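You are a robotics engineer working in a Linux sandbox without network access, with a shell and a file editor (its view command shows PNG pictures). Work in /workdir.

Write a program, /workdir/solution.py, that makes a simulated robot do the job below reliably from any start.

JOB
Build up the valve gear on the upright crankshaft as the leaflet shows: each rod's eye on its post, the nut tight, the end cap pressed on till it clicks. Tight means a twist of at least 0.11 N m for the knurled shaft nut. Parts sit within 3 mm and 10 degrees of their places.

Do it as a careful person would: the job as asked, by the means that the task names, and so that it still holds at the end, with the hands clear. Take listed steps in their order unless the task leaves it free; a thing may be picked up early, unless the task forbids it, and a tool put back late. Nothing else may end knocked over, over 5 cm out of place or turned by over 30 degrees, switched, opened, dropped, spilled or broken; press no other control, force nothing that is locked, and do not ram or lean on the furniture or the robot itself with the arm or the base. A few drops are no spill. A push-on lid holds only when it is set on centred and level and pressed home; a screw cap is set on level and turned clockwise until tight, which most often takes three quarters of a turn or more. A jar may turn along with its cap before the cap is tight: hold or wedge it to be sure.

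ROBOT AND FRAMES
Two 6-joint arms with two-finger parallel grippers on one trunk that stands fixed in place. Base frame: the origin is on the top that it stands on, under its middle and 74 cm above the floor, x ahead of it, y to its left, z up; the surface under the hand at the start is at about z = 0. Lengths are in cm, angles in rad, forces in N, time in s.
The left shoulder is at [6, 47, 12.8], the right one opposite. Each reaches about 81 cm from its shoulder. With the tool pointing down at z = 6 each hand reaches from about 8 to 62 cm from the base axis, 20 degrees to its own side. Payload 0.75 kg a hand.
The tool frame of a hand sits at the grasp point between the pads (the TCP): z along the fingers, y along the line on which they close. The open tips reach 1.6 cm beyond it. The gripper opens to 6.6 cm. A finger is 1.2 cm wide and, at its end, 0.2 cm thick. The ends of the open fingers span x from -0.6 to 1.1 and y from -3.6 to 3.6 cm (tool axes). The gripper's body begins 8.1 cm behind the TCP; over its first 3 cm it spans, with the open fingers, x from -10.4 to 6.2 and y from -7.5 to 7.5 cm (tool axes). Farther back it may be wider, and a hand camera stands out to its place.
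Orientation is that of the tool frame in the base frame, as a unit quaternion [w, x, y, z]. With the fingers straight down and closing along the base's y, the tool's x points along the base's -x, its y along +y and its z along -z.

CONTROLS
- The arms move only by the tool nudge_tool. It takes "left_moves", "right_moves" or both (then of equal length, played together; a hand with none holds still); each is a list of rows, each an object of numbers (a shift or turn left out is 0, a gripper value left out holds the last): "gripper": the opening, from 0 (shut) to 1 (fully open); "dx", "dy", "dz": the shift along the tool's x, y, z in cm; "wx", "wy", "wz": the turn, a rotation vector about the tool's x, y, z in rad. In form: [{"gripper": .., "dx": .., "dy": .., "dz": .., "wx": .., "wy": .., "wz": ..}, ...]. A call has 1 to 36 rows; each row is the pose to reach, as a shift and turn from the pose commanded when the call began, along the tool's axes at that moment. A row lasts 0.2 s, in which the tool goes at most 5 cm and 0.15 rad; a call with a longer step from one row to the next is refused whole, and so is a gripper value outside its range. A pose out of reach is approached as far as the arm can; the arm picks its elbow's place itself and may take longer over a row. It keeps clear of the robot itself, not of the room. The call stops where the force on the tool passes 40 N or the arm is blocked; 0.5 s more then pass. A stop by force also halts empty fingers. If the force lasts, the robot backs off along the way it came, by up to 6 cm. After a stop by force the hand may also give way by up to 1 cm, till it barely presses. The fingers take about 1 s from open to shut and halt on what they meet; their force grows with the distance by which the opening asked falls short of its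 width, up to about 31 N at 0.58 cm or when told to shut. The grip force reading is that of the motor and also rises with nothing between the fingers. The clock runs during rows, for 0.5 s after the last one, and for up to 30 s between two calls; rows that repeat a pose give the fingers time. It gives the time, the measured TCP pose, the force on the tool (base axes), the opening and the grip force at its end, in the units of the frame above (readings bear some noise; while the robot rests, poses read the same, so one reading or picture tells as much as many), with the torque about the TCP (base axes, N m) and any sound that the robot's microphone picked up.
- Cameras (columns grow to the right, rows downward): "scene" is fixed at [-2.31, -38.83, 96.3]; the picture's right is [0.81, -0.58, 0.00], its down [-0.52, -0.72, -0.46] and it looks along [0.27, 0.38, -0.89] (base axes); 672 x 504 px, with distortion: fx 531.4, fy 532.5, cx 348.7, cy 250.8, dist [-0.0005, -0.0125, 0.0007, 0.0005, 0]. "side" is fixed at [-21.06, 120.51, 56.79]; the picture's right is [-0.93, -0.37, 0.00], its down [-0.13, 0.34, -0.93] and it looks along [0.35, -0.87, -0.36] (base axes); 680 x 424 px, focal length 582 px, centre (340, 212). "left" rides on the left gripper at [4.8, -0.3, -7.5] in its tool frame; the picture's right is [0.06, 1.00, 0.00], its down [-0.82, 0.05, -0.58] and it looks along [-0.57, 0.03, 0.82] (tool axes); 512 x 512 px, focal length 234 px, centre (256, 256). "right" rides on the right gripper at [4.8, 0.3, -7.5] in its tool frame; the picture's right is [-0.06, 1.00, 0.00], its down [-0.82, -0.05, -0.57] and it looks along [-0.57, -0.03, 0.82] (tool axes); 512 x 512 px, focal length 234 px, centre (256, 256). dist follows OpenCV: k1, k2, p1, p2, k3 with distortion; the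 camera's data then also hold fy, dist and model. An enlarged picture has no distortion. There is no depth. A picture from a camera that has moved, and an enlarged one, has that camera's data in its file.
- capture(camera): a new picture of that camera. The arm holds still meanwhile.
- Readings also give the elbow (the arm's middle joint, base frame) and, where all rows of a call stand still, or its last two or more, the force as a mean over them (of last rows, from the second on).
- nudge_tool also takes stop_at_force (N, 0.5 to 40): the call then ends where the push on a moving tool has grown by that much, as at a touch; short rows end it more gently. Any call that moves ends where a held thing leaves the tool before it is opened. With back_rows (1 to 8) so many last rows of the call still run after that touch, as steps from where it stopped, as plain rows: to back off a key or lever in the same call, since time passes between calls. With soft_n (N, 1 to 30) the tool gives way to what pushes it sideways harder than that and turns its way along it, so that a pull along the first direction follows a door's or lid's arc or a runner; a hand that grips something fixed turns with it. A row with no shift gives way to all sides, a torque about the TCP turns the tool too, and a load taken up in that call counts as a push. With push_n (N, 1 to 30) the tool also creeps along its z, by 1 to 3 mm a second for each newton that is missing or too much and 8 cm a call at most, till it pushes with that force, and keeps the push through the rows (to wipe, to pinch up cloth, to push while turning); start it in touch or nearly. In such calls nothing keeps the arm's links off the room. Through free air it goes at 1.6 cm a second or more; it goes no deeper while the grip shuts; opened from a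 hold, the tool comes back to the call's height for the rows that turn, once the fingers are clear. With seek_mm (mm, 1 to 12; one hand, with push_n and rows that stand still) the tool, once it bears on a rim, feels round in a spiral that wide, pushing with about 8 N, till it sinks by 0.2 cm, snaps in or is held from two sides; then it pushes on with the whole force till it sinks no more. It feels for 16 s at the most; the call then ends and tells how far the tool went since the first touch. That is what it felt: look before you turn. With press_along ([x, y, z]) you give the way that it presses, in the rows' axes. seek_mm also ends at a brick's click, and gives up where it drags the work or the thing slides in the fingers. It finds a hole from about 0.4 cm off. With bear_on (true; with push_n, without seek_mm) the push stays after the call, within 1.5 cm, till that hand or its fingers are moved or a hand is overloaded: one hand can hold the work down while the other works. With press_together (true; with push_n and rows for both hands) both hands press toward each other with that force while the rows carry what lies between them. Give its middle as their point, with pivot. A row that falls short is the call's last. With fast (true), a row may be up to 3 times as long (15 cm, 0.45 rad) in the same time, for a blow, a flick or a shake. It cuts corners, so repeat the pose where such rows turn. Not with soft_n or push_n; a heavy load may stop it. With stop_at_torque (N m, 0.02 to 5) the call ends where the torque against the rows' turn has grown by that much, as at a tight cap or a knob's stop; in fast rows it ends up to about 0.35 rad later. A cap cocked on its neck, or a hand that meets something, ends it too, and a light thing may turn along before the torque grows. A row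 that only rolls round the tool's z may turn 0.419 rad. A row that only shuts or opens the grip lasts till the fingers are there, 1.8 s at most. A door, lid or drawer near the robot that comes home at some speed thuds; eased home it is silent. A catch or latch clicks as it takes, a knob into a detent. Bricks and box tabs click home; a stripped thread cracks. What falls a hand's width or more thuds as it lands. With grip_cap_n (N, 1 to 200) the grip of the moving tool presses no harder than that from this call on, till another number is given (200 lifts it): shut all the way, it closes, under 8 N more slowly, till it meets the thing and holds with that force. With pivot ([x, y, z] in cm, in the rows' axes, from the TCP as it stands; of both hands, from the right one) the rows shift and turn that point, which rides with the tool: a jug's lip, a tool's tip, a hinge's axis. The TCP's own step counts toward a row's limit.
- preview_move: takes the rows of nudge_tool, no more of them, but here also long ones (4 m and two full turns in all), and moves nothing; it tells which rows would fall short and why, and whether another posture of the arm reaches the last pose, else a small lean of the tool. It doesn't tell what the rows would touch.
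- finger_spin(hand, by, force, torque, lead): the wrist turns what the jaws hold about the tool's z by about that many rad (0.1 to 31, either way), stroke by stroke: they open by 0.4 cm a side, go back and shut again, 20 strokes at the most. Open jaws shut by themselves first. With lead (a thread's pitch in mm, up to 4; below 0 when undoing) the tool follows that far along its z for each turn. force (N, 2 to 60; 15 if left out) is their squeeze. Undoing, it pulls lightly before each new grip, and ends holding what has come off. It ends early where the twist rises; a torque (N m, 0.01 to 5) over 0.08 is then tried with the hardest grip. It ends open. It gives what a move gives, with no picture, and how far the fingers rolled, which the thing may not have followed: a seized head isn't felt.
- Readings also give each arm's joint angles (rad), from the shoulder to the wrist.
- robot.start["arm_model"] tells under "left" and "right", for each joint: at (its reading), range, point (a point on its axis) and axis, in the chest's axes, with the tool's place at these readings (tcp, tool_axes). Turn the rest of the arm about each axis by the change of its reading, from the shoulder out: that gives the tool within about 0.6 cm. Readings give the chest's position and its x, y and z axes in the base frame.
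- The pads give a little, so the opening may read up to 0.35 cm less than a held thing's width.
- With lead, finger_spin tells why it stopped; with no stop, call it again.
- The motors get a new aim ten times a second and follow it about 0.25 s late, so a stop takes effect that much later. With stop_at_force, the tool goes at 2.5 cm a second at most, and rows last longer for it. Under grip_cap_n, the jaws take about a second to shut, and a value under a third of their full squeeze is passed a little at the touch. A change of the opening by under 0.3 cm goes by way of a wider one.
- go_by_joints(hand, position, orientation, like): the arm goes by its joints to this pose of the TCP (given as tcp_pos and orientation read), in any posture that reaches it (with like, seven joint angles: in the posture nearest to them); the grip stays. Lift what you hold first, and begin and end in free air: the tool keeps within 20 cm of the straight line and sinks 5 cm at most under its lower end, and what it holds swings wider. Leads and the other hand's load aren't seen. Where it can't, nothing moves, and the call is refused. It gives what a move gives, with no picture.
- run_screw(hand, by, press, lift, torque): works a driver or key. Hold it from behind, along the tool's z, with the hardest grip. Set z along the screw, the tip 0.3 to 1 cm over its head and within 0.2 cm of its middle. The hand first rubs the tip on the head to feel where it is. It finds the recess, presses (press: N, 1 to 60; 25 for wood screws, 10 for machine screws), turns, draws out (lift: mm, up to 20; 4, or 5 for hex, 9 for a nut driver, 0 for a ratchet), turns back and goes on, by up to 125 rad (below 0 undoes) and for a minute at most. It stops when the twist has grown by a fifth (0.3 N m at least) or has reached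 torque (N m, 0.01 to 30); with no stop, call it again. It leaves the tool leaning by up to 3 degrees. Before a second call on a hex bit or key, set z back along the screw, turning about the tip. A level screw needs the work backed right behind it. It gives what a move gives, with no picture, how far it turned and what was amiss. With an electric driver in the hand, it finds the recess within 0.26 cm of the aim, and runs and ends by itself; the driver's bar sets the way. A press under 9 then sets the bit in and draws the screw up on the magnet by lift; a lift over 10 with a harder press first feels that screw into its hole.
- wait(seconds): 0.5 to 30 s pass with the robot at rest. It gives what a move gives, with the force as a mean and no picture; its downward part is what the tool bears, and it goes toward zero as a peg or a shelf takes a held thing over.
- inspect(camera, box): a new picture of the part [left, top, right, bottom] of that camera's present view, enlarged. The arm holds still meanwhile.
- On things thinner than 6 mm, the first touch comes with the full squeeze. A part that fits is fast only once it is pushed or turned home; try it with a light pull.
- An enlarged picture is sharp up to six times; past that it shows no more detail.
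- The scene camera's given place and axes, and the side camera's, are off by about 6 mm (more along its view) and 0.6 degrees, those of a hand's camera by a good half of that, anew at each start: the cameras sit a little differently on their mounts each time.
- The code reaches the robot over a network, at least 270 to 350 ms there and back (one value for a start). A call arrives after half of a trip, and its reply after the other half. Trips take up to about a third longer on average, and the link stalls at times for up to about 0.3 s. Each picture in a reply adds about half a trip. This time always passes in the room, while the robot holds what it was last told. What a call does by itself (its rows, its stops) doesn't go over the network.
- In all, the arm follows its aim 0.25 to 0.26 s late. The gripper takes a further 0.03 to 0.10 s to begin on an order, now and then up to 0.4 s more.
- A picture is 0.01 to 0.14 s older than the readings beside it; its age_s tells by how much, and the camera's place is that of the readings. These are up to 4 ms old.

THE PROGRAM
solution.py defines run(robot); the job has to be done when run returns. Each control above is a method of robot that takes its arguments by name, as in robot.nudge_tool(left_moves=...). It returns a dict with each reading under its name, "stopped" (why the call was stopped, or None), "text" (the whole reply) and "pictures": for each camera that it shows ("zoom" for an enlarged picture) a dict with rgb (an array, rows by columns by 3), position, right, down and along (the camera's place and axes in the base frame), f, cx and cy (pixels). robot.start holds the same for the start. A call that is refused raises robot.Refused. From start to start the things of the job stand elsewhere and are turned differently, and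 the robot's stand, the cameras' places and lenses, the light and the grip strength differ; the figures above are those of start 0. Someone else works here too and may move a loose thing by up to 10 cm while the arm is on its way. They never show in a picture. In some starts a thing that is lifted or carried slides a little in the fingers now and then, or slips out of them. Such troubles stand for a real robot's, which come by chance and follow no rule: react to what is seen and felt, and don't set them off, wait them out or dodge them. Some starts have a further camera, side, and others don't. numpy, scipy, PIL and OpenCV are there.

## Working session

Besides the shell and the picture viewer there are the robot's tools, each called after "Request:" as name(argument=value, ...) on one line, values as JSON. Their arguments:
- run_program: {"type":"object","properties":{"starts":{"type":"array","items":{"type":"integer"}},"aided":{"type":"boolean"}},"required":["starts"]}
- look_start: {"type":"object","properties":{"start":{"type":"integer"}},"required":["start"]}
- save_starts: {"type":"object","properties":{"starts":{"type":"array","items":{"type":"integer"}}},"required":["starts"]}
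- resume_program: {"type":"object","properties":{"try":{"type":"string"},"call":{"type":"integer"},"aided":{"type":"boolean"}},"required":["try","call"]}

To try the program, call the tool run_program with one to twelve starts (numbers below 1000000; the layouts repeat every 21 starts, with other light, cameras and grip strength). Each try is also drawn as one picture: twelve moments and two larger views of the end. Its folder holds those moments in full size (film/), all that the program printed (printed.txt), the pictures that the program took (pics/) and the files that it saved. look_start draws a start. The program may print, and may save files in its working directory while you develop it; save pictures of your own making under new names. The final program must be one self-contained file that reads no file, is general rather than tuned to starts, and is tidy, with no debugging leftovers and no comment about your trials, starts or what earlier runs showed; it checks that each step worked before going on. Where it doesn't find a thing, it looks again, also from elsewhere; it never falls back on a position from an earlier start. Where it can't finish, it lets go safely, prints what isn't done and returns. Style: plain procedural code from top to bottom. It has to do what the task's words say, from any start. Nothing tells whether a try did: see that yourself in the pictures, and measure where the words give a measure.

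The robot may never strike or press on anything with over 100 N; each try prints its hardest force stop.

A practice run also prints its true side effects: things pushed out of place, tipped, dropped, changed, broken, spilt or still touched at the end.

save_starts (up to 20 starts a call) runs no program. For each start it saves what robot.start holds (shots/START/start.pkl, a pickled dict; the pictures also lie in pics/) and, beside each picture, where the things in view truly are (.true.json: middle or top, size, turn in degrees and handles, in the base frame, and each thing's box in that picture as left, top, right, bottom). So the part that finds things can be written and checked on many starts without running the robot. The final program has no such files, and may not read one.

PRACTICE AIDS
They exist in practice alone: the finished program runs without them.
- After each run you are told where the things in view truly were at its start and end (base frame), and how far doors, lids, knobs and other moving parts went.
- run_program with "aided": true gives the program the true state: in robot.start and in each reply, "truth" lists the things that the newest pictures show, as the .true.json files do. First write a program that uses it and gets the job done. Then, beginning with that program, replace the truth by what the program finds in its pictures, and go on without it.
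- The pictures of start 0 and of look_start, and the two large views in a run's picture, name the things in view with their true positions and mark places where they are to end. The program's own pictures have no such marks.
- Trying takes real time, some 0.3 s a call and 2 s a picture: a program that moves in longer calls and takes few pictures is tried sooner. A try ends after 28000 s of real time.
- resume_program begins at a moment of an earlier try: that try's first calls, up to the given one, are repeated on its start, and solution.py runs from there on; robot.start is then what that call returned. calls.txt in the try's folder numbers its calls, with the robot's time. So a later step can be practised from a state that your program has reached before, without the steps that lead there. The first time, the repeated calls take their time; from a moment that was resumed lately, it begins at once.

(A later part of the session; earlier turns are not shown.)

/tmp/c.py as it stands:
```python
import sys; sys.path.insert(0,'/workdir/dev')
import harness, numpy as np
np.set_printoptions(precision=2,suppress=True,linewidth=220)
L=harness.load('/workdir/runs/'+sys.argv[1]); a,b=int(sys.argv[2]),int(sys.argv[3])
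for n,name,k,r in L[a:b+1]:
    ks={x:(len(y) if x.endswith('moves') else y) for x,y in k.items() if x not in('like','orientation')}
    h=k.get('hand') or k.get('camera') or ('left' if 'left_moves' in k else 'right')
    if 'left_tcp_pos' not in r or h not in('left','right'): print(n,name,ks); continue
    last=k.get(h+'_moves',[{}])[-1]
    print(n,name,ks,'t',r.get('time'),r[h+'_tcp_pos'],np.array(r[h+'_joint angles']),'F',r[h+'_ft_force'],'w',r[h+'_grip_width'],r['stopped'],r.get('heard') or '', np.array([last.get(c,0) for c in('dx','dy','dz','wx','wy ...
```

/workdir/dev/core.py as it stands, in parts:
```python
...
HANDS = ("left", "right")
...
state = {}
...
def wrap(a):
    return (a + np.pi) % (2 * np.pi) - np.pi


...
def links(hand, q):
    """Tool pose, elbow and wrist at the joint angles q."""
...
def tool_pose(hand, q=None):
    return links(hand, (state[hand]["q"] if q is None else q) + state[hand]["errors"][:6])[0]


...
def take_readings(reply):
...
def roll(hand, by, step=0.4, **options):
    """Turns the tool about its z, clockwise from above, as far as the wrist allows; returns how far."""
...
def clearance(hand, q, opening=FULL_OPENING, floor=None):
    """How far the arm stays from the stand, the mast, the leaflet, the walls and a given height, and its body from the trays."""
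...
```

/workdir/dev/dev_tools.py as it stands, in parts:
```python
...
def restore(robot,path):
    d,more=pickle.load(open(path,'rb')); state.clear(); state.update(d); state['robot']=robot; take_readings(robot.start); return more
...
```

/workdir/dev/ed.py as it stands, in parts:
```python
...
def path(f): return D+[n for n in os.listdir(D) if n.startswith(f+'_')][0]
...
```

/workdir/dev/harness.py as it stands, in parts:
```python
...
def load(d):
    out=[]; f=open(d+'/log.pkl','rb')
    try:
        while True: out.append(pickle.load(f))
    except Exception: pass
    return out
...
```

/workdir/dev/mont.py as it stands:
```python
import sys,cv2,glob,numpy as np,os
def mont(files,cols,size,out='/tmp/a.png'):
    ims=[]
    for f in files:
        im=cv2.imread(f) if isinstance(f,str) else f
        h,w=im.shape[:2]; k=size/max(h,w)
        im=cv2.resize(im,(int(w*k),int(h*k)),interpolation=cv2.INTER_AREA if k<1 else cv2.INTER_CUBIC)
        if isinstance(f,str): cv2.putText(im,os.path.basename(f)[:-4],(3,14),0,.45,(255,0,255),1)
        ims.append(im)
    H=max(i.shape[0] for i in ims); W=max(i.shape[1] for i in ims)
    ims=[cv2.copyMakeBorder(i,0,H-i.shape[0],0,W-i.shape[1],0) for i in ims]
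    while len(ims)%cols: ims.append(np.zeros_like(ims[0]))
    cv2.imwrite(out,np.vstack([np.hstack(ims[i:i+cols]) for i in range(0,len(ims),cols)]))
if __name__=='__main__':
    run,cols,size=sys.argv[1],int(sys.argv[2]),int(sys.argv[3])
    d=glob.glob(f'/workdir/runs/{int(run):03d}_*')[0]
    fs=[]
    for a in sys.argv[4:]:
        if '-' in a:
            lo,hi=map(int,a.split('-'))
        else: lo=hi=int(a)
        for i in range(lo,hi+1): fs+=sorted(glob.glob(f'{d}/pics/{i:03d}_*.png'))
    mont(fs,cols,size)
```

```bash
cd /workdir; cut -c1-220 runs/031_start76/out.txt | tail -70; ls runs/031_start76 runs/031_start76/notes | head -80
```

```text
[18] sight right 0.84
[18] misfits [ 0.  4. 11.  1.  9.  6.  3.  0.  0.]
[20] sight right 0.84
[20] misfits [ 0.  4. 11.  1.  9.  6.  3.  0.  2.  1.]
[22] sight right 0.83
[22] misfits [ 0.  4. 11.  1.  9.  6.  3.  0.  3.  1.  2.]
[25] sight right 0.83
[25] misfits [ 0.  4. 11.  1.  9.  6.  3.  0.  5.  1.  3.  7.]
[28] sight right 0.84
[28] misfits [ 0.  4. 11.  1.  9.  6.  3.  0.  5.  1.  5.  6.  3.]
[30] leaflet [ 51.3 -12.8   0. ] 2.0 1.1570984007854146 0.7381019701978457
[30] stand [28.937  9.874  0.   ] -0.013489607008325953
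[61] loose [('nut', 0.83), ('cap', 0.75), ('coupling', 0.87), ('collar', 0.71), ('flywheel', 1.03), ('collar', 0.92), ('collar', 0.92), ('bush', 0.86), ('green rod', 0.75), ('bronze rod', 0.83), ('bright sheave', 0.88), 
[61] CHECKPOINT step0 call 61 t 149.3
[63] look bush 0.87 [-0.023 -0.062 -0.351 -0.003 -0.    -0.   ]
[63] take bush left put on [55.003 19.152 -0.159] tilt 0.00 lean 0.00 gap 1.00 
[66] at grasp [ 0.027  0.079 -0.071] True
[67] width 2.48 26.1
[71] held bush 0.83 [ 0.055 -0.024  0.101 -0.014 -0.002  0.001]
[72] stand  0.84 [-0.045 -0.056  0.029  0.     0.002  0.   ]
[74] peck 19.65 [0 0 0] [-0.009 -0.041 18.825] [-2.1, 3.8, -1.1]
[77] peck 17.1 [0 0 0] [-0.029 -0.023 16.398] [-2.0, 3.1, -1.1]
[80] bottom [-0.043 -0.041  2.04 ] [0.8, -2.3, 2.6]
[82] seat bush 0.82 [ 0.114  0.054 -0.029  0.    -0.006  0.001]
[83] DONE 0 bush
[83] CHECKPOINT step1 call 83 t 194.7
[87] look bright sheave 0.70 [ 0.081  0.044 -0.15   0.012 -0.007  0.042]
[87] take bright sheave left put on [21.595 43.627 -0.096] tilt 0.00 lean 0.00 gap 0.63 
[90] at grasp [0.009 0.052 0.046] True
[91] width 2.67 26.0
[95] held bright sheave 0.84 [-0.064 -0.028 -0.018  0.01  -0.004 -0.009]
[96] stand  0.84 [-0.096  0.04   0.064  0.    -0.    -0.002]
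[98] peck 19.65 [0 0 0] [-0.002 -0.169 18.679] [-1.6, 2.5, -0.7]
[100] peck 17.1 [0 0 0] [-0.063 -0.048 16.238] [-3.6, 6.2, -0.1]
[102] bottom [-0.129 -0.016  0.942] [0.9, -0.7, 3.2]
[104] seat bright sheave 0.82 [-0.091 -0.047 -0.039 -0.002  0.     0.005]
[105] DONE 1 bright sheave
[105] CHECKPOINT step2 call 105 t 235.4
[108] look bronze rod 0.83 [-0.099  0.09  -0.085  0.    -0.01  -0.001]
[108] take bronze rod left put on [19.268 36.97  -0.075] tilt 0.00 lean 0.00 gap 1.00 
[111] at grasp [ 0.011 -0.016  0.016] True
[112] width 0.0 20.3
[112] TROUBLE the fingers did not close on the bronze rod
[128] look bronze rod 0.87 [-0.011  0.205  0.047  0.001 -0.017  0.001]
[128] take bronze rod left put on [35.12  41.963  0.276] tilt 0.00 lean 0.00 gap 1.00 
[132] at grasp [ 0.048  0.046 -0.078] True
[133] width 1.02 25.7
[137] held bronze rod 0.84 [ 0.03   0.062  0.092  0.012 -0.029 -0.004]
[138] stand  0.85 [-0.033 -0.186  0.097 -0.001  0.    -0.001]
[140] held bronze rod 0.83 [-0.002  0.02  -0.01  -0.003 -0.    -0.003]
[144] peck 10.6 [0 0 0] [-0.093 -0.03   9.562] [-1.9, 2.5, 5.2]
[144] bottom [-0.093 -0.03   0.162] [-1.9, 2.5, 5.2]
[146] seat bronze rod 0.79 [-0.004  0.089  0.002  0.009 -0.019  0.001]
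[147] DONE 2 bronze rod
[147] CHECKPOINT step3 call 147 t 315.5
[151] posture black sheave 0.80 0.00
[151] look black sheave 0.89 [-0.005 -0.232  0.099 -0.004 -0.004  0.172]
[151] take black sheave left put on [34.233 25.853  0.4  ] tilt 0.00 lean 0.00 gap 1.00 
[154] at grasp [ 0.049 -0.114  0.008] True
[155] width 2.71 26.2
[159] held black sheave 0.85 [ 0.109  0.048 -0.041  0.002 -0.007 -0.003]
[160] stand  0.82 [-0.023 -0.006 -0.03  -0.003  0.     0.001]
[163] peck 19.65 [0 0 0] [-0.075 -0.197 18.736] [-0.8, 2.8, -0.1]
[166] peck 17.1 [0 0 0] [-0.051  0.035 16.497] [-0.9, 3.8, 3.7]
[169] bottom [-0.07  -0.01  -0.059] [0.0, 1.3, 15.1]
[171] seat black sheave 0.85 [-0.122  0.034 -0.031 -0.001 -0.001 -0.033]
[172] DONE 3 black sheave
[172] CHECKPOINT step4 call 172 t 361.9
[242] TROUBLE the bronze rod is not found within reach
[242] Not done, because the bronze rod is not found within reach: bronze rod, collar, brass sheave, green rod, collar, flywheel, coupling, nut, cap.
runs/031_start76:
calls.txt
film
film.png
log.pkl
notes
out.txt
pics
printed.txt
solution.py
state_step0.pkl
state_step1.pkl
state_step2.pkl
state_step3.pkl
state_step4.pkl
surveys.pkl

runs/031_start76/notes:
0032_survey.jpg
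0034_survey.jpg
0036_survey.jpg
0038_survey.jpg
0040_survey.jpg
0042_survey.jpg
0045_survey.jpg
0047_survey.jpg
0049_survey.jpg
0051_survey.jpg
0053_survey.jpg
0055_survey.jpg
0057_survey.jpg
0059_survey.jpg
0061_survey.jpg
0063_look.jpg
0071_held.jpg
0072_stand.jpg
0082_seat.jpg
0087_look.jpg
0095_held.jpg
0096_stand.jpg
0104_seat.jpg
0108_look.jpg
0117_survey.jpg
0119_survey.jpg
0121_survey.jpg
0124_survey.jpg
0126_survey.jpg
0128_look.jpg
0137_held.jpg
0138_stand.jpg
0140_held.jpg
0146_seat.jpg
0151_look.jpg
0151_posture.jpg
0159_held.jpg
0160_stand.jpg
0171_seat.jpg
0176_survey.jpg
0178_survey.jpg
0180_survey.jpg
0182_survey.jpg
0184_survey.jpg
0186_survey.jpg
0190_survey.jpg
0193_survey.jpg
0196_survey.jpg
0198_survey.jpg
0200_survey.jpg
0202_survey.jpg
0204_survey.jpg
0206_survey.jpg
0208_survey.jpg
0212_survey.jpg
0214_survey.jpg
0216_survey.jpg
0218_survey.jpg
0220_survey.jpg
0222_survey.jpg
0225_survey.jpg
0227_survey.jpg
```

```bash
cd /workdir && cat /tmp/cov.py; cat /tmp/n.py; cat dev/ed.py; cat dev/harness.py; sed -n 1,60p dev/dev_tools.py
```

```text
import sys; sys.path.insert(0,'/workdir/dev')
from dv import *
d,_=pickle.load(open('/workdir/runs/029_start60/state_step4.pkl','rb')); state.clear(); state.update(d)
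state['loose']=[]; state['clutter']=np.zeros((0,2)); rng=np.random.default_rng(0)
name=sys.argv[1].replace('_',' '); idx=[n for n,_ in STEPS].index(name)
print('     ',' '.join('%2d'%y for y in abs(np.arange(54,-53,-4))))
for x in np.arange(66,-3,-4.):
    row=''
    for y in np.arange(54,-53,-4.):
        if x>52 and -27<y<14: row+='  L'; continue
        r=best_grip(dict(name=name,pose=upright(x,y,0,rng.uniform(0,6.3)),sure=True,score=.8),idx); row+='  '+('.' if r is None else r[2][0])
    print('%4d '%x+row,flush=True)
import cv2,numpy as np,sys
k=int(sys.argv[1]); ims=[cv2.imread('/workdir/runs/%s/notes/%s.jpg'%tuple(f.split(':'))) for f in sys.argv[2:]]
ims=[cv2.resize(i,(k,int(k*i.shape[0]/i.shape[1]))) for i in ims]
h=max(i.shape[0] for i in ims)
cv2.imwrite('/tmp/a.png',np.hstack([np.pad(i,((0,h-i.shape[0]),(0,0),(0,0))) for i in ims]))
import os
D='/workdir/dev/src/'
def path(f): return D+[n for n in os.listdir(D) if n.startswith(f+'_')][0]
def sub(f,a,b,n=1):
    f=path(f); s=open(f).read(); assert s.count(a)==n,(f,a,s.count(a)); open(f,'w').write(s.replace(a,b))
def span(f,a,b,new):
    f=path(f); s=open(f).read(); i=s.index(a); j=s.index(b,i) if b else len(s); open(f,'w').write(s[:i]+new+s[j:])
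"""Development only: wraps the robot, logs every call to log.pkl, sends prints to out.txt."""
import sys, pickle, time, traceback, numpy as np
class Spy:
    limit=1200
    def __init__(s,robot):
        s._r=robot; s.Refused=robot.Refused; s.start=robot.start; s.log=[]; s.n=0
        s._f=open('log.pkl','wb'); s._put('start',{},robot.start)
    def _put(s,name,k,r):
        d={a:b for a,b in r.items() if a!='pictures'}
        d['pictures']={c:{a:b for a,b in p.items() if a!='rgb'} for c,p in r.get('pictures',{}).items()}
        pickle.dump((s.n,name,k,d),s._f); s._f.flush(); s.n+=1
    def __getattr__(s,name):
        f=getattr(s._r,name)
        def g(**k):
            if s.n>s.limit: raise SystemExit('call limit')
            r=f(**k); s._put(name,k,r); s.latest=r
            return r
        return g
class Stamp:
    def __init__(s,f,spy): s.f=f; s.spy=spy; s.nl=True
    def write(s,t):
        if s.nl and t.strip(): s.f.write(f'[{s.spy.n-1}] ')
        s.f.write(t); s.nl=t.endswith('\n'); s.f.flush()
    def flush(s): pass
def wrap(fn,robot):
    np.set_printoptions(precision=3,suppress=True,linewidth=200)
    spy=Spy(robot); so=sys.stdout; sys.stdout=Stamp(open('out.txt','w'),spy); t0=time.time(); c0=time.process_time()
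    try: fn(spy)
    except BaseException: print(traceback.format_exc()); so.write('CRASH '+traceback.format_exc()[-300:])
    finally: sys.stdout=so
    print('wall %.0f cpu %.0f'%(time.time()-t0,time.process_time()-c0))
def load(d):
    out=[]; f=open(d+'/log.pkl','rb')
    try:
        while True: out.append(pickle.load(f))
    except Exception: pass
    return out
def pics(d,want=None):
    import cv2,os,glob
    fs=sorted([f for f in glob.glob(d+'/pics/*.png') if not os.path.basename(f).startswith('000_')],key=lambda f:int(os.path.basename(f).split('_')[0]))
    out=[]; last=None; i=0
    for n,name,k,r in load(d):
        if 'left_tcp_pos' in r: last=r
        for c,p in r['pictures'].items():
            if n==0: f=f'{d}/pics/000_{c}.png'
            else:
                if i>=len(fs): break
                f=fs[i]; i+=1
            if want is not None and n not in want: continue
            if not os.path.exists(f): continue
            p=dict(p); p['rgb']=cv2.imread(f)[:,:,::-1].copy(); p['n']=n; p['cam']=k.get('camera',c); p['read']=last; p['truth']=r.get('truth'); p['zoom']=c=='zoom'; p['file']=f
            out.append(p)
    return out
"""Development only: notes, overlays, checkpoints."""
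import core, pickle, os, numpy as np, cv2, harness
from core import *
import dv
def note(kind,name,picture,T,score,extra='',model=None,covered=None):
    n=state['robot'].n-1
    print(kind,name,'%.2f'%score,extra)
    os.makedirs('notes',exist_ok=True)
    cv2.imwrite(f'notes/{n:04d}_{kind}.jpg',dv.label(dv.draw(picture,model or PARTS[name],T,0.08 if model is None else 0.15,covered),f'{n} {kind} {name} {score:.2f}'))
core.note=note
def save(tag,**more):
    d={k:v for k,v in state.items() if k not in('robot','reply')}
    pickle.dump((d,more),open(f'state_{tag}.pkl','wb')); print('CHECKPOINT',tag,'call',state['robot'].n-1,'t',state['reply']['time'])
def restore(robot,path):
    d,more=pickle.load(open(path,'rb')); state.clear(); state.update(d); state['robot']=robot; take_readings(robot.start); return more
TRUE={'bush':'bush','bright sheave':'bright','black sheave':'black ecc','brass sheave':'brass','bronze rod':'strap','green rod':'green','collar':'collar','flywheel':'flywheel','coupling':'coupling','nut':'nut','cap':'end cap'}
def true_pose(name,t):
    m=PARTS[name]; c=np.array([*t['centre'][:2],t['foot_top_z'][0]]); yaw=np.radians(t['yaw']+(0 if m['length'] else 90))
    mid=np.r_[(m['length']-1.15)/2,0,0] if m['length'] else np.r_[m['centre'],0]
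    return upright(*c,yaw)@pose(-mid)
def truth(name=None):
    ts=state['reply'].get('truth') or []
    return [(t['name'][:12],t['centre'],t.get('yaw'),t.get('tilt')) for t in ts if name is None or TRUE[name] in t['name']]
def note_survey(hand,view,target,items):
    p,cam,cov=view; n=state['robot'].n-1; os.makedirs('notes',exist_ok=True); im=p['rgb'][:,:,::-1].copy()
    for it in items:
        im=dv.draw(p,TUMBLED[it['name']] if tilt(it['pose'])>0 and it['name'] in TUMBLED else PARTS[it['name']],inv(cam)@it['pose'],0.25,cov,im=im); u=pixels(p,apply(inv(cam),middle(it['name'],it['pose'])))
        cv2.putText(im,'%s %.2f'%(it['name'],it['score']),(int(u[0])-40,int(u[1])-22),0,.5,(255,0,255),1,cv2.LINE_AA)
    cv2.imwrite(f'notes/{n:04d}_survey.jpg',dv.label(im,f'{n} {hand} {target[:2].round()}'))
    with open('surveys.pkl','ab') as f: pickle.dump(dict(n=n,hand=hand,pic={k:a for k,a in p.items() if isinstance(k,str)},cam=cam,target=target,q=state[hand]['q'],width=state[hand]['width'],built=state['built'],truth=state['robot'].latest.get('truth')),f)
core.note_survey=note_survey
core.save=save
def kind(t):
    for n,k in TRUE.items():
        if k in t['name'] and 'size' in t and t['size'][0]<11 and 'tray' not in t['name']: return n
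def where(name):
    if 'truth' not in state['robot'].start: return ''
    return [(t['centre'],t.get('yaw'),t.get('tilt')) for c in ('scene',) for t in state['robot'].capture(camera=c)['truth'] if kind(t)==name]
core.where=where
def resume(robot,path):
    restore(robot,path)
    def ready(): pass
    try:
        for index in range(state['built'],len(STEPS)):
            save('step%d'%index); do_step(index); state['built']+=1; print('DONE',index,STEPS[index][0])
    except Trouble as e:
        print('Not done',e); let_go()
    for h in HANDS: park(h)
def dispatch(robot):
    import experiments
    start=int(os.getcwd().rsplit('start',1)[1])
    experiments.PLAN.get(start,core.run)(robot)
```

```bash
cd /workdir && ls runs/031_start76/notes | tail -9; python3 /tmp/n.py 480 031_start76:0108_look 031_start76:0117_survey 031_start76:0119_survey 031_start76:0121_survey && cp /tmp/a.png /tmp/a1.png && python3 /tmp/n.py 480 031_start76:0124_survey 031_start76:0126_survey 031_start76:0198_survey 031_start76:0200_survey && python3 -c "
import cv2,numpy as np
cv2.imwrite('/tmp/a.png',np.vstack([cv2.imread('/tmp/a1.png'),cv2.imread('/tmp/a.png')]))"; python3 /tmp/c.py 031_start76 105 128 | cut -c1-230
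```

```text
0225_survey.jpg
0227_survey.jpg
0229_survey.jpg
0231_survey.jpg
0233_survey.jpg
0235_survey.jpg
0238_survey.jpg
0240_survey.jpg
0242_survey.jpg
105 nudge_tool {'left_moves': 8} t 235.4 [28.44, 10.02, 23.94] [ 0.98  0.25  0.    1.2   0.1   1.68 -0.79] F [-4.9, 6.6, -3.8] w 3.76 None  
106 go_by_joints {'hand': 'left', 'position': [29.89596664493449, 19.77668479051351, 29.719659852857845]} t 237.5 [29.99, 19.51, 28.89] [ 0.81 -0.15  0.    1.57  0.09  1.45  0.28] F [5.2, -4.9, 3.1] w 3.76 None  
107 go_by_joints {'hand': 'left', 'position': [18.715088513337257, 33.27969053431364, 7.461399661432495]} t 240.2 [18.6, 33.39, 7.25] [ 0.73 -0.45  0.    2.55  0.1   1.03  2.43] F [3.2, -4.1, 0.5] w 3.76 None  
108 inspect {'camera': 'left', 'box': [157.2988116202026, 73.17329135786392, 348.9319139023431, 264.80639364000444]}
109 nudge_tool {'left_moves': 5} t 243.1 [18.83, 33.69, 3.73] [ 0.72 -0.35  0.    2.62  0.1   0.87  2.42] F [0.1, -0.7, 3.2] w 2.08 None  
110 nudge_tool {'left_moves': 4} t 244.9 [18.8, 33.75, 2.63] [ 0.73 -0.31  0.    2.64  0.1   0.81  2.43] F [0.1, -0.1, 2.7] w 2.08 None  
111 nudge_tool {'left_moves': 4} t 246.7 [18.87, 33.73, 1.85] [ 0.73 -0.28  0.    2.65  0.1   0.77  2.42] F [-1.1, -0.1, 2.0] w 2.08 None  
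112 nudge_tool {'left_moves': 2} t 248.4 [18.9, 33.72, 1.87] [ 0.73 -0.28  0.    2.65  0.1   0.77  2.42] F [2.3, -2.8, -2.7] w 0.0 None  
113 nudge_tool {'left_moves': 2, 'grip_cap_n': 200} t 249.6 [18.85, 33.77, 1.88] [ 0.73 -0.28  0.    2.65  0.1   0.77  2.42] F [-0.3, 0.3, -4.5] w 2.11 None  
114 nudge_tool {'left_moves': 6} t 251.7 [18.76, 33.58, 6.1] [ 0.72 -0.42  0.    2.58  0.1   0.98  2.42] F [0.8, -0.9, -4.6] w 2.11 None  
115 nudge_tool {'left_moves': 2} t 253.5 [18.81, 33.58, 6.17] [ 0.72 -0.42  0.    2.57  0.1   0.98  2.42] F [1.9, -3.5, -2.5] w 6.57 None  
116 go_by_joints {'hand': 'left', 'position': [19.243338825253137, 32.82984209401045, 25.946243181020606]} t 256.3 [19.22, 32.84, 25.27] [ 0.73 -0.55  0.    2.    0.09  1.69  0.06] F [1.8, 0.2, -3.7] w 6.57 None  
117 inspect {'camera': 'left', 'box': [105.71381658380886, 0.0, 393.28986554520264, 287.5760489613938]}
118 go_by_joints {'hand': 'left', 'position': [29.399591033924683, 41.96368332709246, 25.537056177134435]} t 261.4 [29.06, 41.97, 25.08] [ 0.13 -0.41  0.    1.9   0.1   1.65  0.07] F [-4.1, -0.4, -2.5] w 6.57 None  
119 inspect {'camera': 'left', 'box': [107.3530772087237, 0.0, 397.9533436689212, 290.6002664601975]}
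120 go_by_joints {'hand': 'left', 'position': [14.41950729925908, 37.76769747554963, 24.389177577218447]} t 265.9 [14.54, 37.68, 24.26] [ 0.7  -0.62  0.    2.09  0.09  1.91  0.05] F [3.8, -1.7, 1.5] w 6.57 None  
121 inspect {'camera': 'left', 'box': [112.33190040767087, 0.0, 386.44102320815944, 274.1091228004886]}
122 go_by_joints {'hand': 'left', 'position': [17.179855731135238, 23.23159894683325, 26.785549963050517]} t 268.5 [17.13, 23.6, 26.35] [ 1.05 -0.26  0.    1.74  0.1   1.77  0.06] F [-2.4, 4.5, -2.1] w 6.57 None  
123 go_by_joints {'hand': 'left', 'position': [9.715679818687763, 24.154264556940905, 25.570568147081175]} t 269.9 [9.78, 24.04, 25.27] [ 1.33 -0.42  0.    1.9   0.09  1.65  0.07] F [1.1, -4.2, 2.1] w 6.57 None  
124 inspect {'camera': 'left', 'box': [104.30229815150008, 0.0, 394.26069227599305, 289.95839412449294]}
125 go_by_joints {'hand': 'left', 'position': [28.865181895548808, 23.758545537040078, 25.53671984748114]} t 272.9 [28.61, 23.96, 25.04] [ 0.73 -0.12  0.    1.64  0.1   1.63  0.06] F [-4.9, 3.5, -2.1] w 6.57 None  
126 inspect {'camera': 'left', 'box': [106.91743487365886, 0.0, 397.7911747941796, 290.87373992052073]}
127 go_by_joints {'hand': 'left', 'position': [34.83261223266208, 38.810603250615394, 7.102654964777159]} t 279.5 [34.75, 38.73, 7.06] [ 0.23 -0.04  0.    2.18  0.09  1.01  1.9 ] F [0.8, -0.4, 3.3] w 6.57 None  
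128 inspect {'camera': 'left', 'box': [152.032176725794, 66.74333633078601, 351.078382924262, 265.789542529254]}
```

View /tmp/a.png

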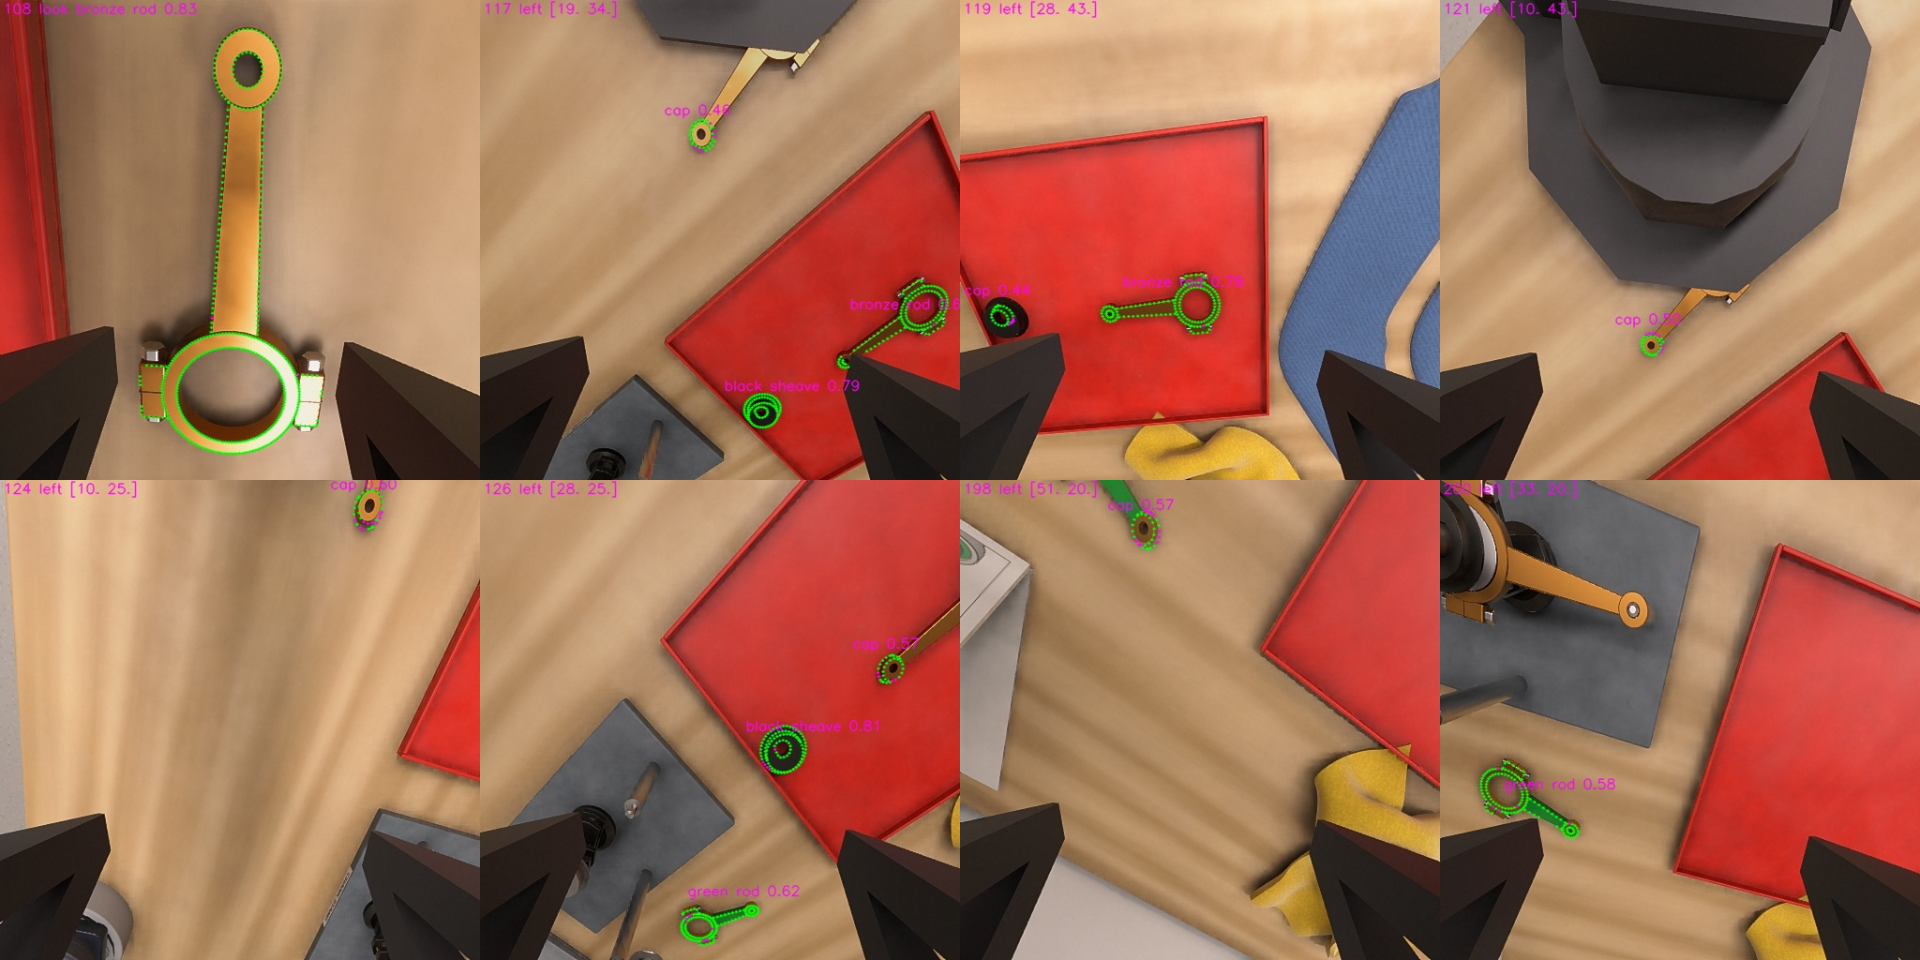

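```bash
cd /workdir && cat > dev/probe.py <<'E'
import core, pickle, numpy as np
from core import *
import dev_tools
def leant(): return [k for k in state['reply'] if 'leant' in k], state['reply']['stopped']
def out(q):
    w,s=q[:2]+state['right']['errors'][:2]
    return 30*np.sin(-s)*np.sin(w)+5.5*abs(np.cos(w))+2*abs(np.sin(w))
def go(q):
    T=links('right',q)[0]
    take_readings(state['robot'].go_by_joints(hand='right',position=T[:3,3].tolist(),like=np.insert(q,2,0).tolist(),orientation=np.roll(Rotation.from_matrix(T[:3,:3]).as_quat(),1).tolist()))
def run(robot):
    print(robot.start['text'])
    dev_tools.restore(robot,'/workdir/runs/031_start76/state_step0.pkl')
    a=state['right']; q0=a['q'].copy()
    print('errors',a['errors'][:6],'q',q0,'out',out(q0),'clear',clearance('right',q0),'tool',tool_pose('right')[:3,3])
    for w in (q0[0],0.0,0.25,0.5,0.9,1.15,1.4):
        base=np.array([w,0.0,1.9,0,1.2,0]); 
        try:
            q=a['q'].copy(); q[1]=0.0; q[2]=1.9; go(q); go(base)
            for s in np.arange(-0.05,-0.95,-0.04):
                q=base+[0,s,0,0,0,0]; q[2]=1.9-s*0.6
                if out(q)<6.3 and w>0.3: continue
                go(q); print('w %.2f'%w,a['q'][:3]+a['errors'][:3],'out %.2f'%out(a['q']),state['reply']['right_elbow'],leant())
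                if leant()[0] or leant()[1]: break
        except robot.Refused as e: print('refused',e)
E
cat > solution.py <<'E'
import sys; sys.path.insert(0,'/workdir/dev')
import core, harness, probe
def run(robot): harness.wrap(probe.run,robot)
E
python3 -c "import sys; sys.path.insert(0,'dev'); import probe"
```

```text
(no output)
```

Request:
resume_program(try="030_start76", call=426)

```text
start 76: the program ran to its end; ended at 908 s after 79 calls; force stops 0; side effects: none; picture: runs/032_start76/film.png
truly, at the start (base frame, cm): bronze bearing bush middle [55.1, 19.0, 0.6], turned -55.0 degrees; bright eccentric sheave middle [21.2, 43.2, 0.6], turned 11.0 degrees; bronze strap rod middle [19.3, 33.5, 0.5], turned -88.0 degrees; black eccentric sheave middle [34.7, 25.6, 1.0], turned 2.0 degrees; bronze strap rod middle [35.0, 38.7, 0.9], turned -90.0 degrees; flanged steel collar middle [43.8, -0.1, 0.6], turned -117.0 degrees; brass pump sheave middle [40.2, -32.4, 0.6], turned 70.0 degrees; green pump rod middle [44.1, 10.8, 0.5], turned 71.0 degrees; flanged steel collar middle [28.2, -17.9, 1.0], turned 85.0 degrees; solid flywheel middle [40.8, -17.3, 1.1], turned -90.0 degrees; black drive coupling middle [43.7, -26.4, 0.9], turned 128.0 degrees; knurled shaft nut middle [19.9, -35.5, 0.6], turned -23.0 degrees; domed end cap middle [38.2, -26.9, 1.2], turned 26.0 degrees; crankshaft stand middle [30.5, 9.5, 9.8], turned -90.0 degrees; shallow grey tray middle [35.0, -16.5, 0.7], turned -90.0 degrees; shallow red tray middle [35.0, 35.5, 0.7], turned -90.0 degrees
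truly, at the end (base frame, cm): bronze bearing bush middle [29.0, 9.5, 8.6], turned -73.0 degrees; bright eccentric sheave middle [29.0, 9.9, 9.8], turned -89.0 degrees; bronze strap rod middle [29.1, 6.1, 11.1], turned -90.0 degrees; black eccentric sheave middle [29.0, 9.1, 11.0], turned -89.0 degrees; bronze strap rod middle [29.0, 13.0, 9.9], turned 90.0 degrees; flanged steel collar middle [29.0, 9.5, 14.5], turned 107.0 degrees; brass pump sheave middle [29.4, 9.5, 13.3], turned -91.0 degrees; green pump rod middle [31.7, 9.5, 13.4], turned 0.0 degrees; flanged steel collar middle [29.0, 9.5, 12.2], turned 173.0 degrees; solid flywheel middle [29.0, 9.5, 15.7], turned -90.0 degrees; black drive coupling middle [29.0, 9.5, 16.9], turned -90.0 degrees; knurled shaft nut middle [19.9, -35.5, 0.6], turned -23.0 degrees; domed end cap middle [38.2, -26.9, 1.2], turned 26.0 degrees; shallow red tray middle [35.0, 35.5, 0.7], turned -90.0 degrees; yellow duster middle [56.2, 42.5, 1.9], its own corners [[65.4, 48.7, 1.5], [64.6, 38.0, 0.3], [45.4, 36.5, 0.6], [60.3, 52.5, 1.5]], 30% lying open; shallow grey tray middle [35.0, -16.5, 0.7], turned -90.0 degrees
wall 93 cpu 0
```

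```bash
cd /workdir; cut -c1-260 runs/032_start76/out.txt
```

```text
[0] time: 813.5
left_tcp_pos: [39.36, 36.44, 25.59]
left_orientation: [-0.013, -0.048, 0.998, -0.042]
left_ft_force: [1.2, -1.0, 0.6]
left_torque: [0.05, 0.02, 0.0]
left_grip_width: 3.99
left_grasp_force: 0.1
left_joint angles: [0.257, -0.03, 0.0, 1.515, 0.089, 1.656, 0.36]
left_elbow: [10.89, 45.71, 43.01]
right_tcp_pos: [21.08, -36.59, 7.47]
right_orientation: [-0.161, 0.604, 0.773, 0.108]
right_ft_force: [-4.6, -1.3, -2.5]
right_torque: [0.07, -0.17, -0.12]
right_grip_width: 6.57
right_grasp_force: 0.0
right_joint angles: [0.18, -0.436, 0.0, 2.592, 0.442, 1.086, 1.276]
right_elbow: [-1.1, -48.3, 42.5]
the right upper arm leant on something, up to 17 N
chest position: [-0.01, 0.0, 12.79]
chest axes: [[1.0, 0.0, 0.0], [0.0, 1.0, 0.0], [0.0, 0.0, 1.0]]
stops so far: 1
stopped (right hand): the arm was blocked (upper arm on something outside); the commanded pose is now the measured one
[0] errors [-0.004 -0.006 -0.006  0.044 -0.018 -0.044] q [ 0.181 -0.437  2.594  0.441  1.084  1.279] out 8.028403434701577 clear 1.1431931305968455 tool [ 21.788 -35.901   7.972]
[3] w 0.18 [ 0.178 -0.035  1.924] out 5.95 [11.02, -46.08, 43.01] ([], None)
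[4] w 0.18 [ 0.179 -0.075  1.949] out 6.17 [9.89, -46.3, 43.1] ([], None)
[5] w 0.18 [ 0.178 -0.112  1.968] out 6.36 [8.71, -46.51, 43.31] ([], None)
[6] w 0.18 [ 0.178 -0.156  1.995] out 6.59 [7.4, -46.7, 43.38] ([], None)
[7] w 0.18 [ 0.177 -0.196  2.021] out 6.80 [6.19, -47.01, 43.39] ([], None)
[8] w 0.18 [ 0.177 -0.237  2.043] out 7.01 [5.01, -47.21, 43.4] ([], None)
[9] w 0.18 [ 0.179 -0.279  2.067] out 7.24 [3.7, -47.41, 43.31] ([], None)
[10] w 0.18 [ 0.178 -0.317  2.09 ] out 7.42 [2.51, -47.61, 43.18] ([], None)
[11] w 0.18 [ 0.176 -0.361  2.116] out 7.62 [1.3, -47.89, 43.02] ([], None)
[12] w 0.18 [ 0.175 -0.401  2.141] out 7.80 [0.09, -48.11, 42.81] ([], None)
[13] w 0.18 [ 0.173 -0.441  2.163] out 7.97 [-1.07, -48.3, 42.49] ([], None)
[14] w 0.18 [ 0.172 -0.465  2.185] out 8.07 [-1.81, -48.41, 42.29] (['the right upper arm leant on something, up to 16 N'], None)
[17] w 0.00 [-0.005 -0.029  1.917] out 5.51 [11.29, -47.0, 42.9] ([], None)
[18] w 0.00 [-0.005 -0.073  1.944] out 5.50 [10.0, -46.99, 43.1] ([], None)
[19] w 0.00 [-0.005 -0.111  1.967] out 5.49 [8.8, -47.01, 43.29] ([], None)
[20] w 0.00 [-0.004 -0.153  1.993] out 5.49 [7.61, -47.0, 43.3] ([], None)
[21] w 0.00 [-0.005 -0.194  2.017] out 5.48 [6.28, -47.0, 43.39] ([], None)
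[22] w 0.00 [-0.005 -0.237  2.044] out 5.48 [5.01, -47.01, 43.41] ([], None)
[23] w 0.00 [-0.004 -0.279  2.067] out 5.47 [3.69, -46.98, 43.32] ([], None)
[24] w 0.00 [-0.004 -0.316  2.086] out 5.47 [2.61, -47.0, 43.19] ([], None)
[25] w 0.00 [-0.003 -0.361  2.115] out 5.47 [1.2, -47.0, 42.99] ([], None)
[26] w 0.00 [-0.004 -0.402  2.142] out 5.47 [-0.01, -46.99, 42.78] ([], None)
[27] w 0.00 [-0.004 -0.443  2.166] out 5.45 [-1.3, -47.01, 42.48] ([], None)
[28] w 0.00 [-0.004 -0.48   2.186] out 5.46 [-2.42, -47.0, 42.22] ([], None)
[29] w 0.00 [-0.003 -0.519  2.207] out 5.46 [-3.49, -46.99, 41.9] ([], None)
[30] w 0.00 [-0.004 -0.561  2.232] out 5.45 [-4.71, -47.02, 41.49] ([], None)
[31] w 0.00 [-0.003 -0.602  2.256] out 5.46 [-5.91, -47.03, 40.99] ([], None)
[32] w 0.00 [-0.002 -0.643  2.281] out 5.47 [-6.98, -47.01, 40.51] ([], None)
[33] w 0.00 [-0.    -0.685  2.307] out 5.50 [-8.22, -47.0, 39.9] ([], None)
[34] w 0.00 [-0.002 -0.728  2.333] out 5.46 [-9.29, -46.99, 39.31] ([], None)
[35] w 0.00 [-0.004 -0.772  2.358] out 5.42 [-10.5, -47.0, 38.59] ([], None)
[36] w 0.00 [-0.004 -0.807  2.378] out 5.41 [-11.39, -47.01, 38.0] ([], None)
[37] w 0.00 [-0.005 -0.851  2.404] out 5.40 [-12.5, -46.99, 37.21] ([], None)
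[38] w 0.00 [-0.002 -0.889  2.427] out 5.45 [-13.38, -47.1, 36.41] ([], None)
[39] w 0.00 [-0.    -0.928  2.449] out 5.50 [-14.31, -47.09, 35.7] ([], None)
[42] w 0.25 [ 0.243 -0.031  1.922] out 6.04 [11.1, -45.7, 42.9] ([], None)
[43] w 0.25 [ 0.246 -0.076  1.949] out 6.38 [9.8, -46.0, 43.1] ([], None)
[44] w 0.25 [ 0.244 -0.113  1.968] out 6.64 [8.7, -46.31, 43.31] ([], None)
[45] w 0.25 [ 0.245 -0.155  1.993] out 6.94 [7.41, -46.61, 43.41] ([], None)
[46] w 0.25 [ 0.245 -0.199  2.021] out 7.26 [6.08, -47.01, 43.41] ([], None)
[47] w 0.25 [ 0.245 -0.235  2.042] out 7.52 [5.1, -47.2, 43.4] ([], None)
[48] w 0.25 [ 0.245 -0.278  2.066] out 7.82 [3.8, -47.61, 43.3] ([], None)
[49] w 0.25 [ 0.246 -0.317  2.09 ] out 8.10 [2.6, -47.9, 43.2] ([], None)
[50] w 0.25 [ 0.242 -0.345  2.117] out 8.25 [1.8, -48.01, 43.1] (['the right upper arm leant on something, up to 14 N'], None)
[53] w 0.50 [ 0.493 -0.032  1.92 ] out 6.24 [10.58, -44.49, 42.9] ([], None)
[54] w 0.50 [ 0.493 -0.075  1.95 ] out 6.85 [9.5, -45.1, 43.09] ([], None)
[55] w 0.50 [ 0.495 -0.116  1.972] out 7.45 [8.4, -45.68, 43.29] ([], None)
[56] w 0.50 [ 0.496 -0.155  1.995] out 7.99 [7.29, -46.32, 43.4] ([], None)
[57] w 0.50 [ 0.497 -0.199  2.021] out 8.61 [6.1, -46.9, 43.38] ([], None)
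[58] w 0.50 [ 0.495 -0.232  2.041] out 9.07 [5.18, -47.4, 43.39] (['the right upper arm leant on something, up to 9 N'], None)
[61] w 0.90 [ 0.895 -0.032  1.921] out 5.74 [9.31, -42.9, 42.89] ([], None)
[62] w 0.90 [ 0.895 -0.071  1.944] out 6.67 [8.5, -43.8, 43.1] ([], None)
[63] w 0.90 [ 0.896 -0.114  1.97 ] out 7.67 [7.71, -44.9, 43.32] ([], None)
[64] w 0.90 [ 0.897 -0.155  1.995] out 8.61 [6.89, -45.89, 43.41] ([], None)
[65] w 0.90 [ 0.896 -0.197  2.018] out 9.57 [6.11, -46.91, 43.39] ([], None)
[66] w 0.90 [ 0.896 -0.207  2.047] out 9.81 [5.9, -47.1, 43.41] (['the right upper arm leant on something, up to 48 N'], 'stopped (right hand): the arm was blocked (upper arm on something outside); the commanded pose is now the measured one')
[69] w 1.15 [ 1.145 -0.072  1.944] out 6.06 [7.6, -43.29, 43.1] ([], None)
[70] w 1.15 [ 1.145 -0.113  1.969] out 7.18 [7.11, -44.51, 43.31] ([], None)
[71] w 1.15 [ 1.145 -0.156  1.996] out 8.35 [6.61, -45.69, 43.41] ([], None)
[72] w 1.15 [ 1.146 -0.198  2.022] out 9.47 [6.09, -46.89, 43.4] ([], None)
[73] w 1.15 [ 1.146 -0.214  2.037] out 9.90 [5.92, -47.29, 43.39] (['the right upper arm leant on something, up to 40 N'], 'stopped (right hand): the arm was blocked (upper arm on something outside); the commanded pose is now the measured one')
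[76] w 1.40 [ 1.396 -0.112  1.969] out 6.24 [6.49, -44.29, 43.28] ([], None)
[77] w 1.40 [ 1.396 -0.155  1.995] out 7.48 [6.31, -45.52, 43.39] ([], None)
[78] w 1.40 [ 1.397 -0.198  2.019] out 8.72 [5.98, -46.81, 43.39] ([], None)
[79] w 1.40 [ 1.397 -0.229  2.044] out 9.62 [5.91, -47.79, 43.39] (['the right upper arm leant on something, up to 31 N'], None)
```

```bash
cd /workdir && cp -r dev/src dev/src_030 && cat > /tmp/w.py <<'E'
import sys,glob,os; sys.path.insert(0,'/workdir/dev')
from dv import *
import harness
def out(w,s): return (30*np.sin(-s)-2)*np.sin(w)+3.3*abs(np.cos(w))
for d in sorted(glob.glob('/workdir/runs/02[5-9]_*')):
    fs=sorted(glob.glob(d+'/state_step0.pkl'))
    if not fs: continue
    st,_=pickle.load(open(fs[0],'rb')); L=harness.load(d); row=[]
    for h in HANDS:
        e=st[h]['errors']; o=[(out(r[h+'_joint angles'][0]+e[0],r[h+'_joint angles'][1]+e[1]),n) for n,_,_,r in L if h+'_joint angles' in r]
        row.append('%s %.2f @%d'%(h,*max(o)))
    print(os.path.basename(d),st['stand'][:2,3].round(1),row,[(n,k) for n,_,_,r in L for k in r if 'leant' in k][:2])
E
python3 /tmp/w.py; grep -n "adrift\|elbow_out\|walls" dev/src/*.py
```

```text
027_start39 [29.4  9.4] ['left 11.42 @179', 'right 2.91 @642'] []
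027_start46 [28.8 -0.4] ['left 9.15 @62', 'right 3.39 @309'] []
027_start47 [28.8  9.6] ['left 9.67 @7', 'right 3.04 @17'] []
027_start48 [29.1  4.8] ['left 10.66 @69', 'right 3.22 @473'] []
027_start49 [28.7  9.7] ['left 10.14 @13', 'right 3.97 @381'] []
027_start50 [28.5  9.6] ['left 12.45 @715', 'right 4.25 @515'] []
027_start51 [29.1  9.5] ['left 13.41 @88', 'right 2.96 @17'] []
027_start52 [ 28.4 -10.2] ['left 8.95 @55', 'right 3.56 @337'] []
027_start53 [23.3  9.3] ['left 11.39 @4', 'right 2.93 @524'] []
027_start54 [29.5  9.5] ['left 11.56 @10', 'right 3.00 @14'] []
027_start55 [29.1  9.9] ['left 11.28 @6', 'right 4.09 @532'] []
027_start56 [29.  -0.4] ['left 8.98 @54', 'right 3.72 @205'] []
029_start57 [28.1  9.1] ['left 10.27 @6', 'right 2.96 @437'] []
029_start58 [28.9  9.6] ['left 10.99 @6', 'right 2.90 @410'] []
029_start59 [29.8  9.6] ['left 10.14 @14', 'right 3.98 @308'] []
029_start60 [29.4  9.4] ['left 12.46 @239', 'right 2.96 @216'] []
029_start61 [29.5  9.3] ['left 13.27 @6', 'right 3.71 @575'] []
029_start62 [29.3  9.3] ['left 11.15 @6', 'right 2.94 @380'] []
029_start63 [28.6  9.5] ['left 10.98 @6', 'right 2.95 @17'] []
029_start64 [29.5  4.6] ['left 8.89 @55', 'right 3.34 @187'] []
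029_start65 [28.8  9.6] ['left 10.67 @12', 'right 2.94 @212'] []
029_start66 [28.9  9.5] ['left 11.37 @6', 'right 2.94 @609'] []
029_start68 [28.8  9.6] ['left 9.79 @11', 'right 3.90 @396'] []
029_start71 [28.5  9.5] ['left 11.28 @84', 'right 4.50 @322'] []
dev/src/b_arm.py:88:                       "shut": False, "adrift": False, "bias": np.zeros(3),
dev/src/b_arm.py:103:    state[hand]["adrift"] = bool(why)
dev/src/e_travel.py:45:    """How far the arm stays from the stand, the mast, the leaflet, the walls and a given height, and its body from the trays."""
dev/src/e_travel.py:54:    elbow_out = 30 * np.sin(-shoulder) * np.sin(waist) + 5.5 * abs(np.cos(waist)) + 2 * abs(np.sin(waist))
dev/src/e_travel.py:55:    walls = min(points[:, 1].min() + 53, 2 * (8.6 - elbow_out) + 20 * (hand == "left"))
dev/src/e_travel.py:56:    gap = min(gaps.min(), leaflet.min(), walls, points[:len(HAND_BODY), 2].min() - 1.2)
dev/src/k_main.py:11:    if arm["adrift"]:
```

```bash
cd /workdir && sed -n 84,108p dev/src/b_arm.py && grep -n "def gets_to" -A12 dev/src/e_travel.py && sed -n 6,30p dev/src/k_main.py
```

```text
    state.update(robot=robot, built=0, sightings=[], clutter=np.zeros((0, 2)), loose=[], hunches=[], doubted=[], shunned=[],
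                 leads=[], mishap=False, carrier=None, turned=0.0, clicked=False, dice=np.random.default_rng(1))
    for hand in HANDS:
        state[hand] = {"errors": np.zeros(12), "sag": SAG.copy(), "holds": None, "held": np.eye(4), "opening": FULL_OPENING,
                       "shut": False, "adrift": False, "bias": np.zeros(3),
                       "lens": {key: robot.start["pictures"][hand][key] for key in ("f", "cx", "cy")}}
    take_readings(robot.start)
    for hand in HANDS:
        state[hand].update(aim=state[hand]["q"], first=state[hand]["q"])


def relaxed(hand):
    """The aim at which no joint leans against its friction."""
    return state[hand]["q"] - state[hand]["sag"]


def check_stop(hand):
    """Ends the step if a move was cut short or the arm met something; the robot's aim is then no longer the one noted here."""
    why = state["reply"]["stopped"] or next((key for key in state["reply"] if "out of reach" in key or "leant on" in key), None)
    state[hand]["adrift"] = bool(why)
    if why:
        state[hand]["aim"] = relaxed(hand)
        raise Trouble("the %s arm was stopped: %s" % (hand, why))


125:def gets_to(hand, goal):
126-    """Tries to take an empty hand to the joint readings goal; returns whether it got there."""
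127-    try:
128-        travel(hand, goal)
129-    except Trouble:
130-        swing(hand, state[hand]["q"])
131-        return False
132-    return True
133-
134-
135-def park(hand):
136-    home = hand_down(hand, (40, 37 * SIDE[hand], TRAVEL_HEIGHT), np.pi)
137-    if norm((tool_pose(hand) - home)[:3, 3]) > 4:


def lift_clear(hand):
    """Notes whether the part has gone from the fingers, and raises the hand straight off the work."""
    arm = state[hand]
    if arm["adrift"]:
        swing(hand, arm["q"])
    if arm["holds"]:
        grip(hand, 0, 6)
        if has_lost(hand):
            print('LOST',arm['holds'],held_pose(hand)[:3,3],arm['width'],where(arm['holds']))
            arm["holds"] = None
            plan_search(held_pose(hand)[:3, 3])
    if arm["shut"] and not arm["holds"]:
        open_fingers(hand)
    T = tool_pose(hand)
    if near_shaft(T[:3, 3], 4.5) and SHAFT_FOOT < T[2, 3] < OVER_STUD + 1:
        withdraw(hand)
    elif T[2, 3] < HOVER + 1:
        follow(hand, straight(hand, T, shifted(T, UP * 4)) or [arm["q"]], 2.0)


def free_hands(index):
    """Gets both hands clear of the work, and empty."""
    for hand in HANDS:
```

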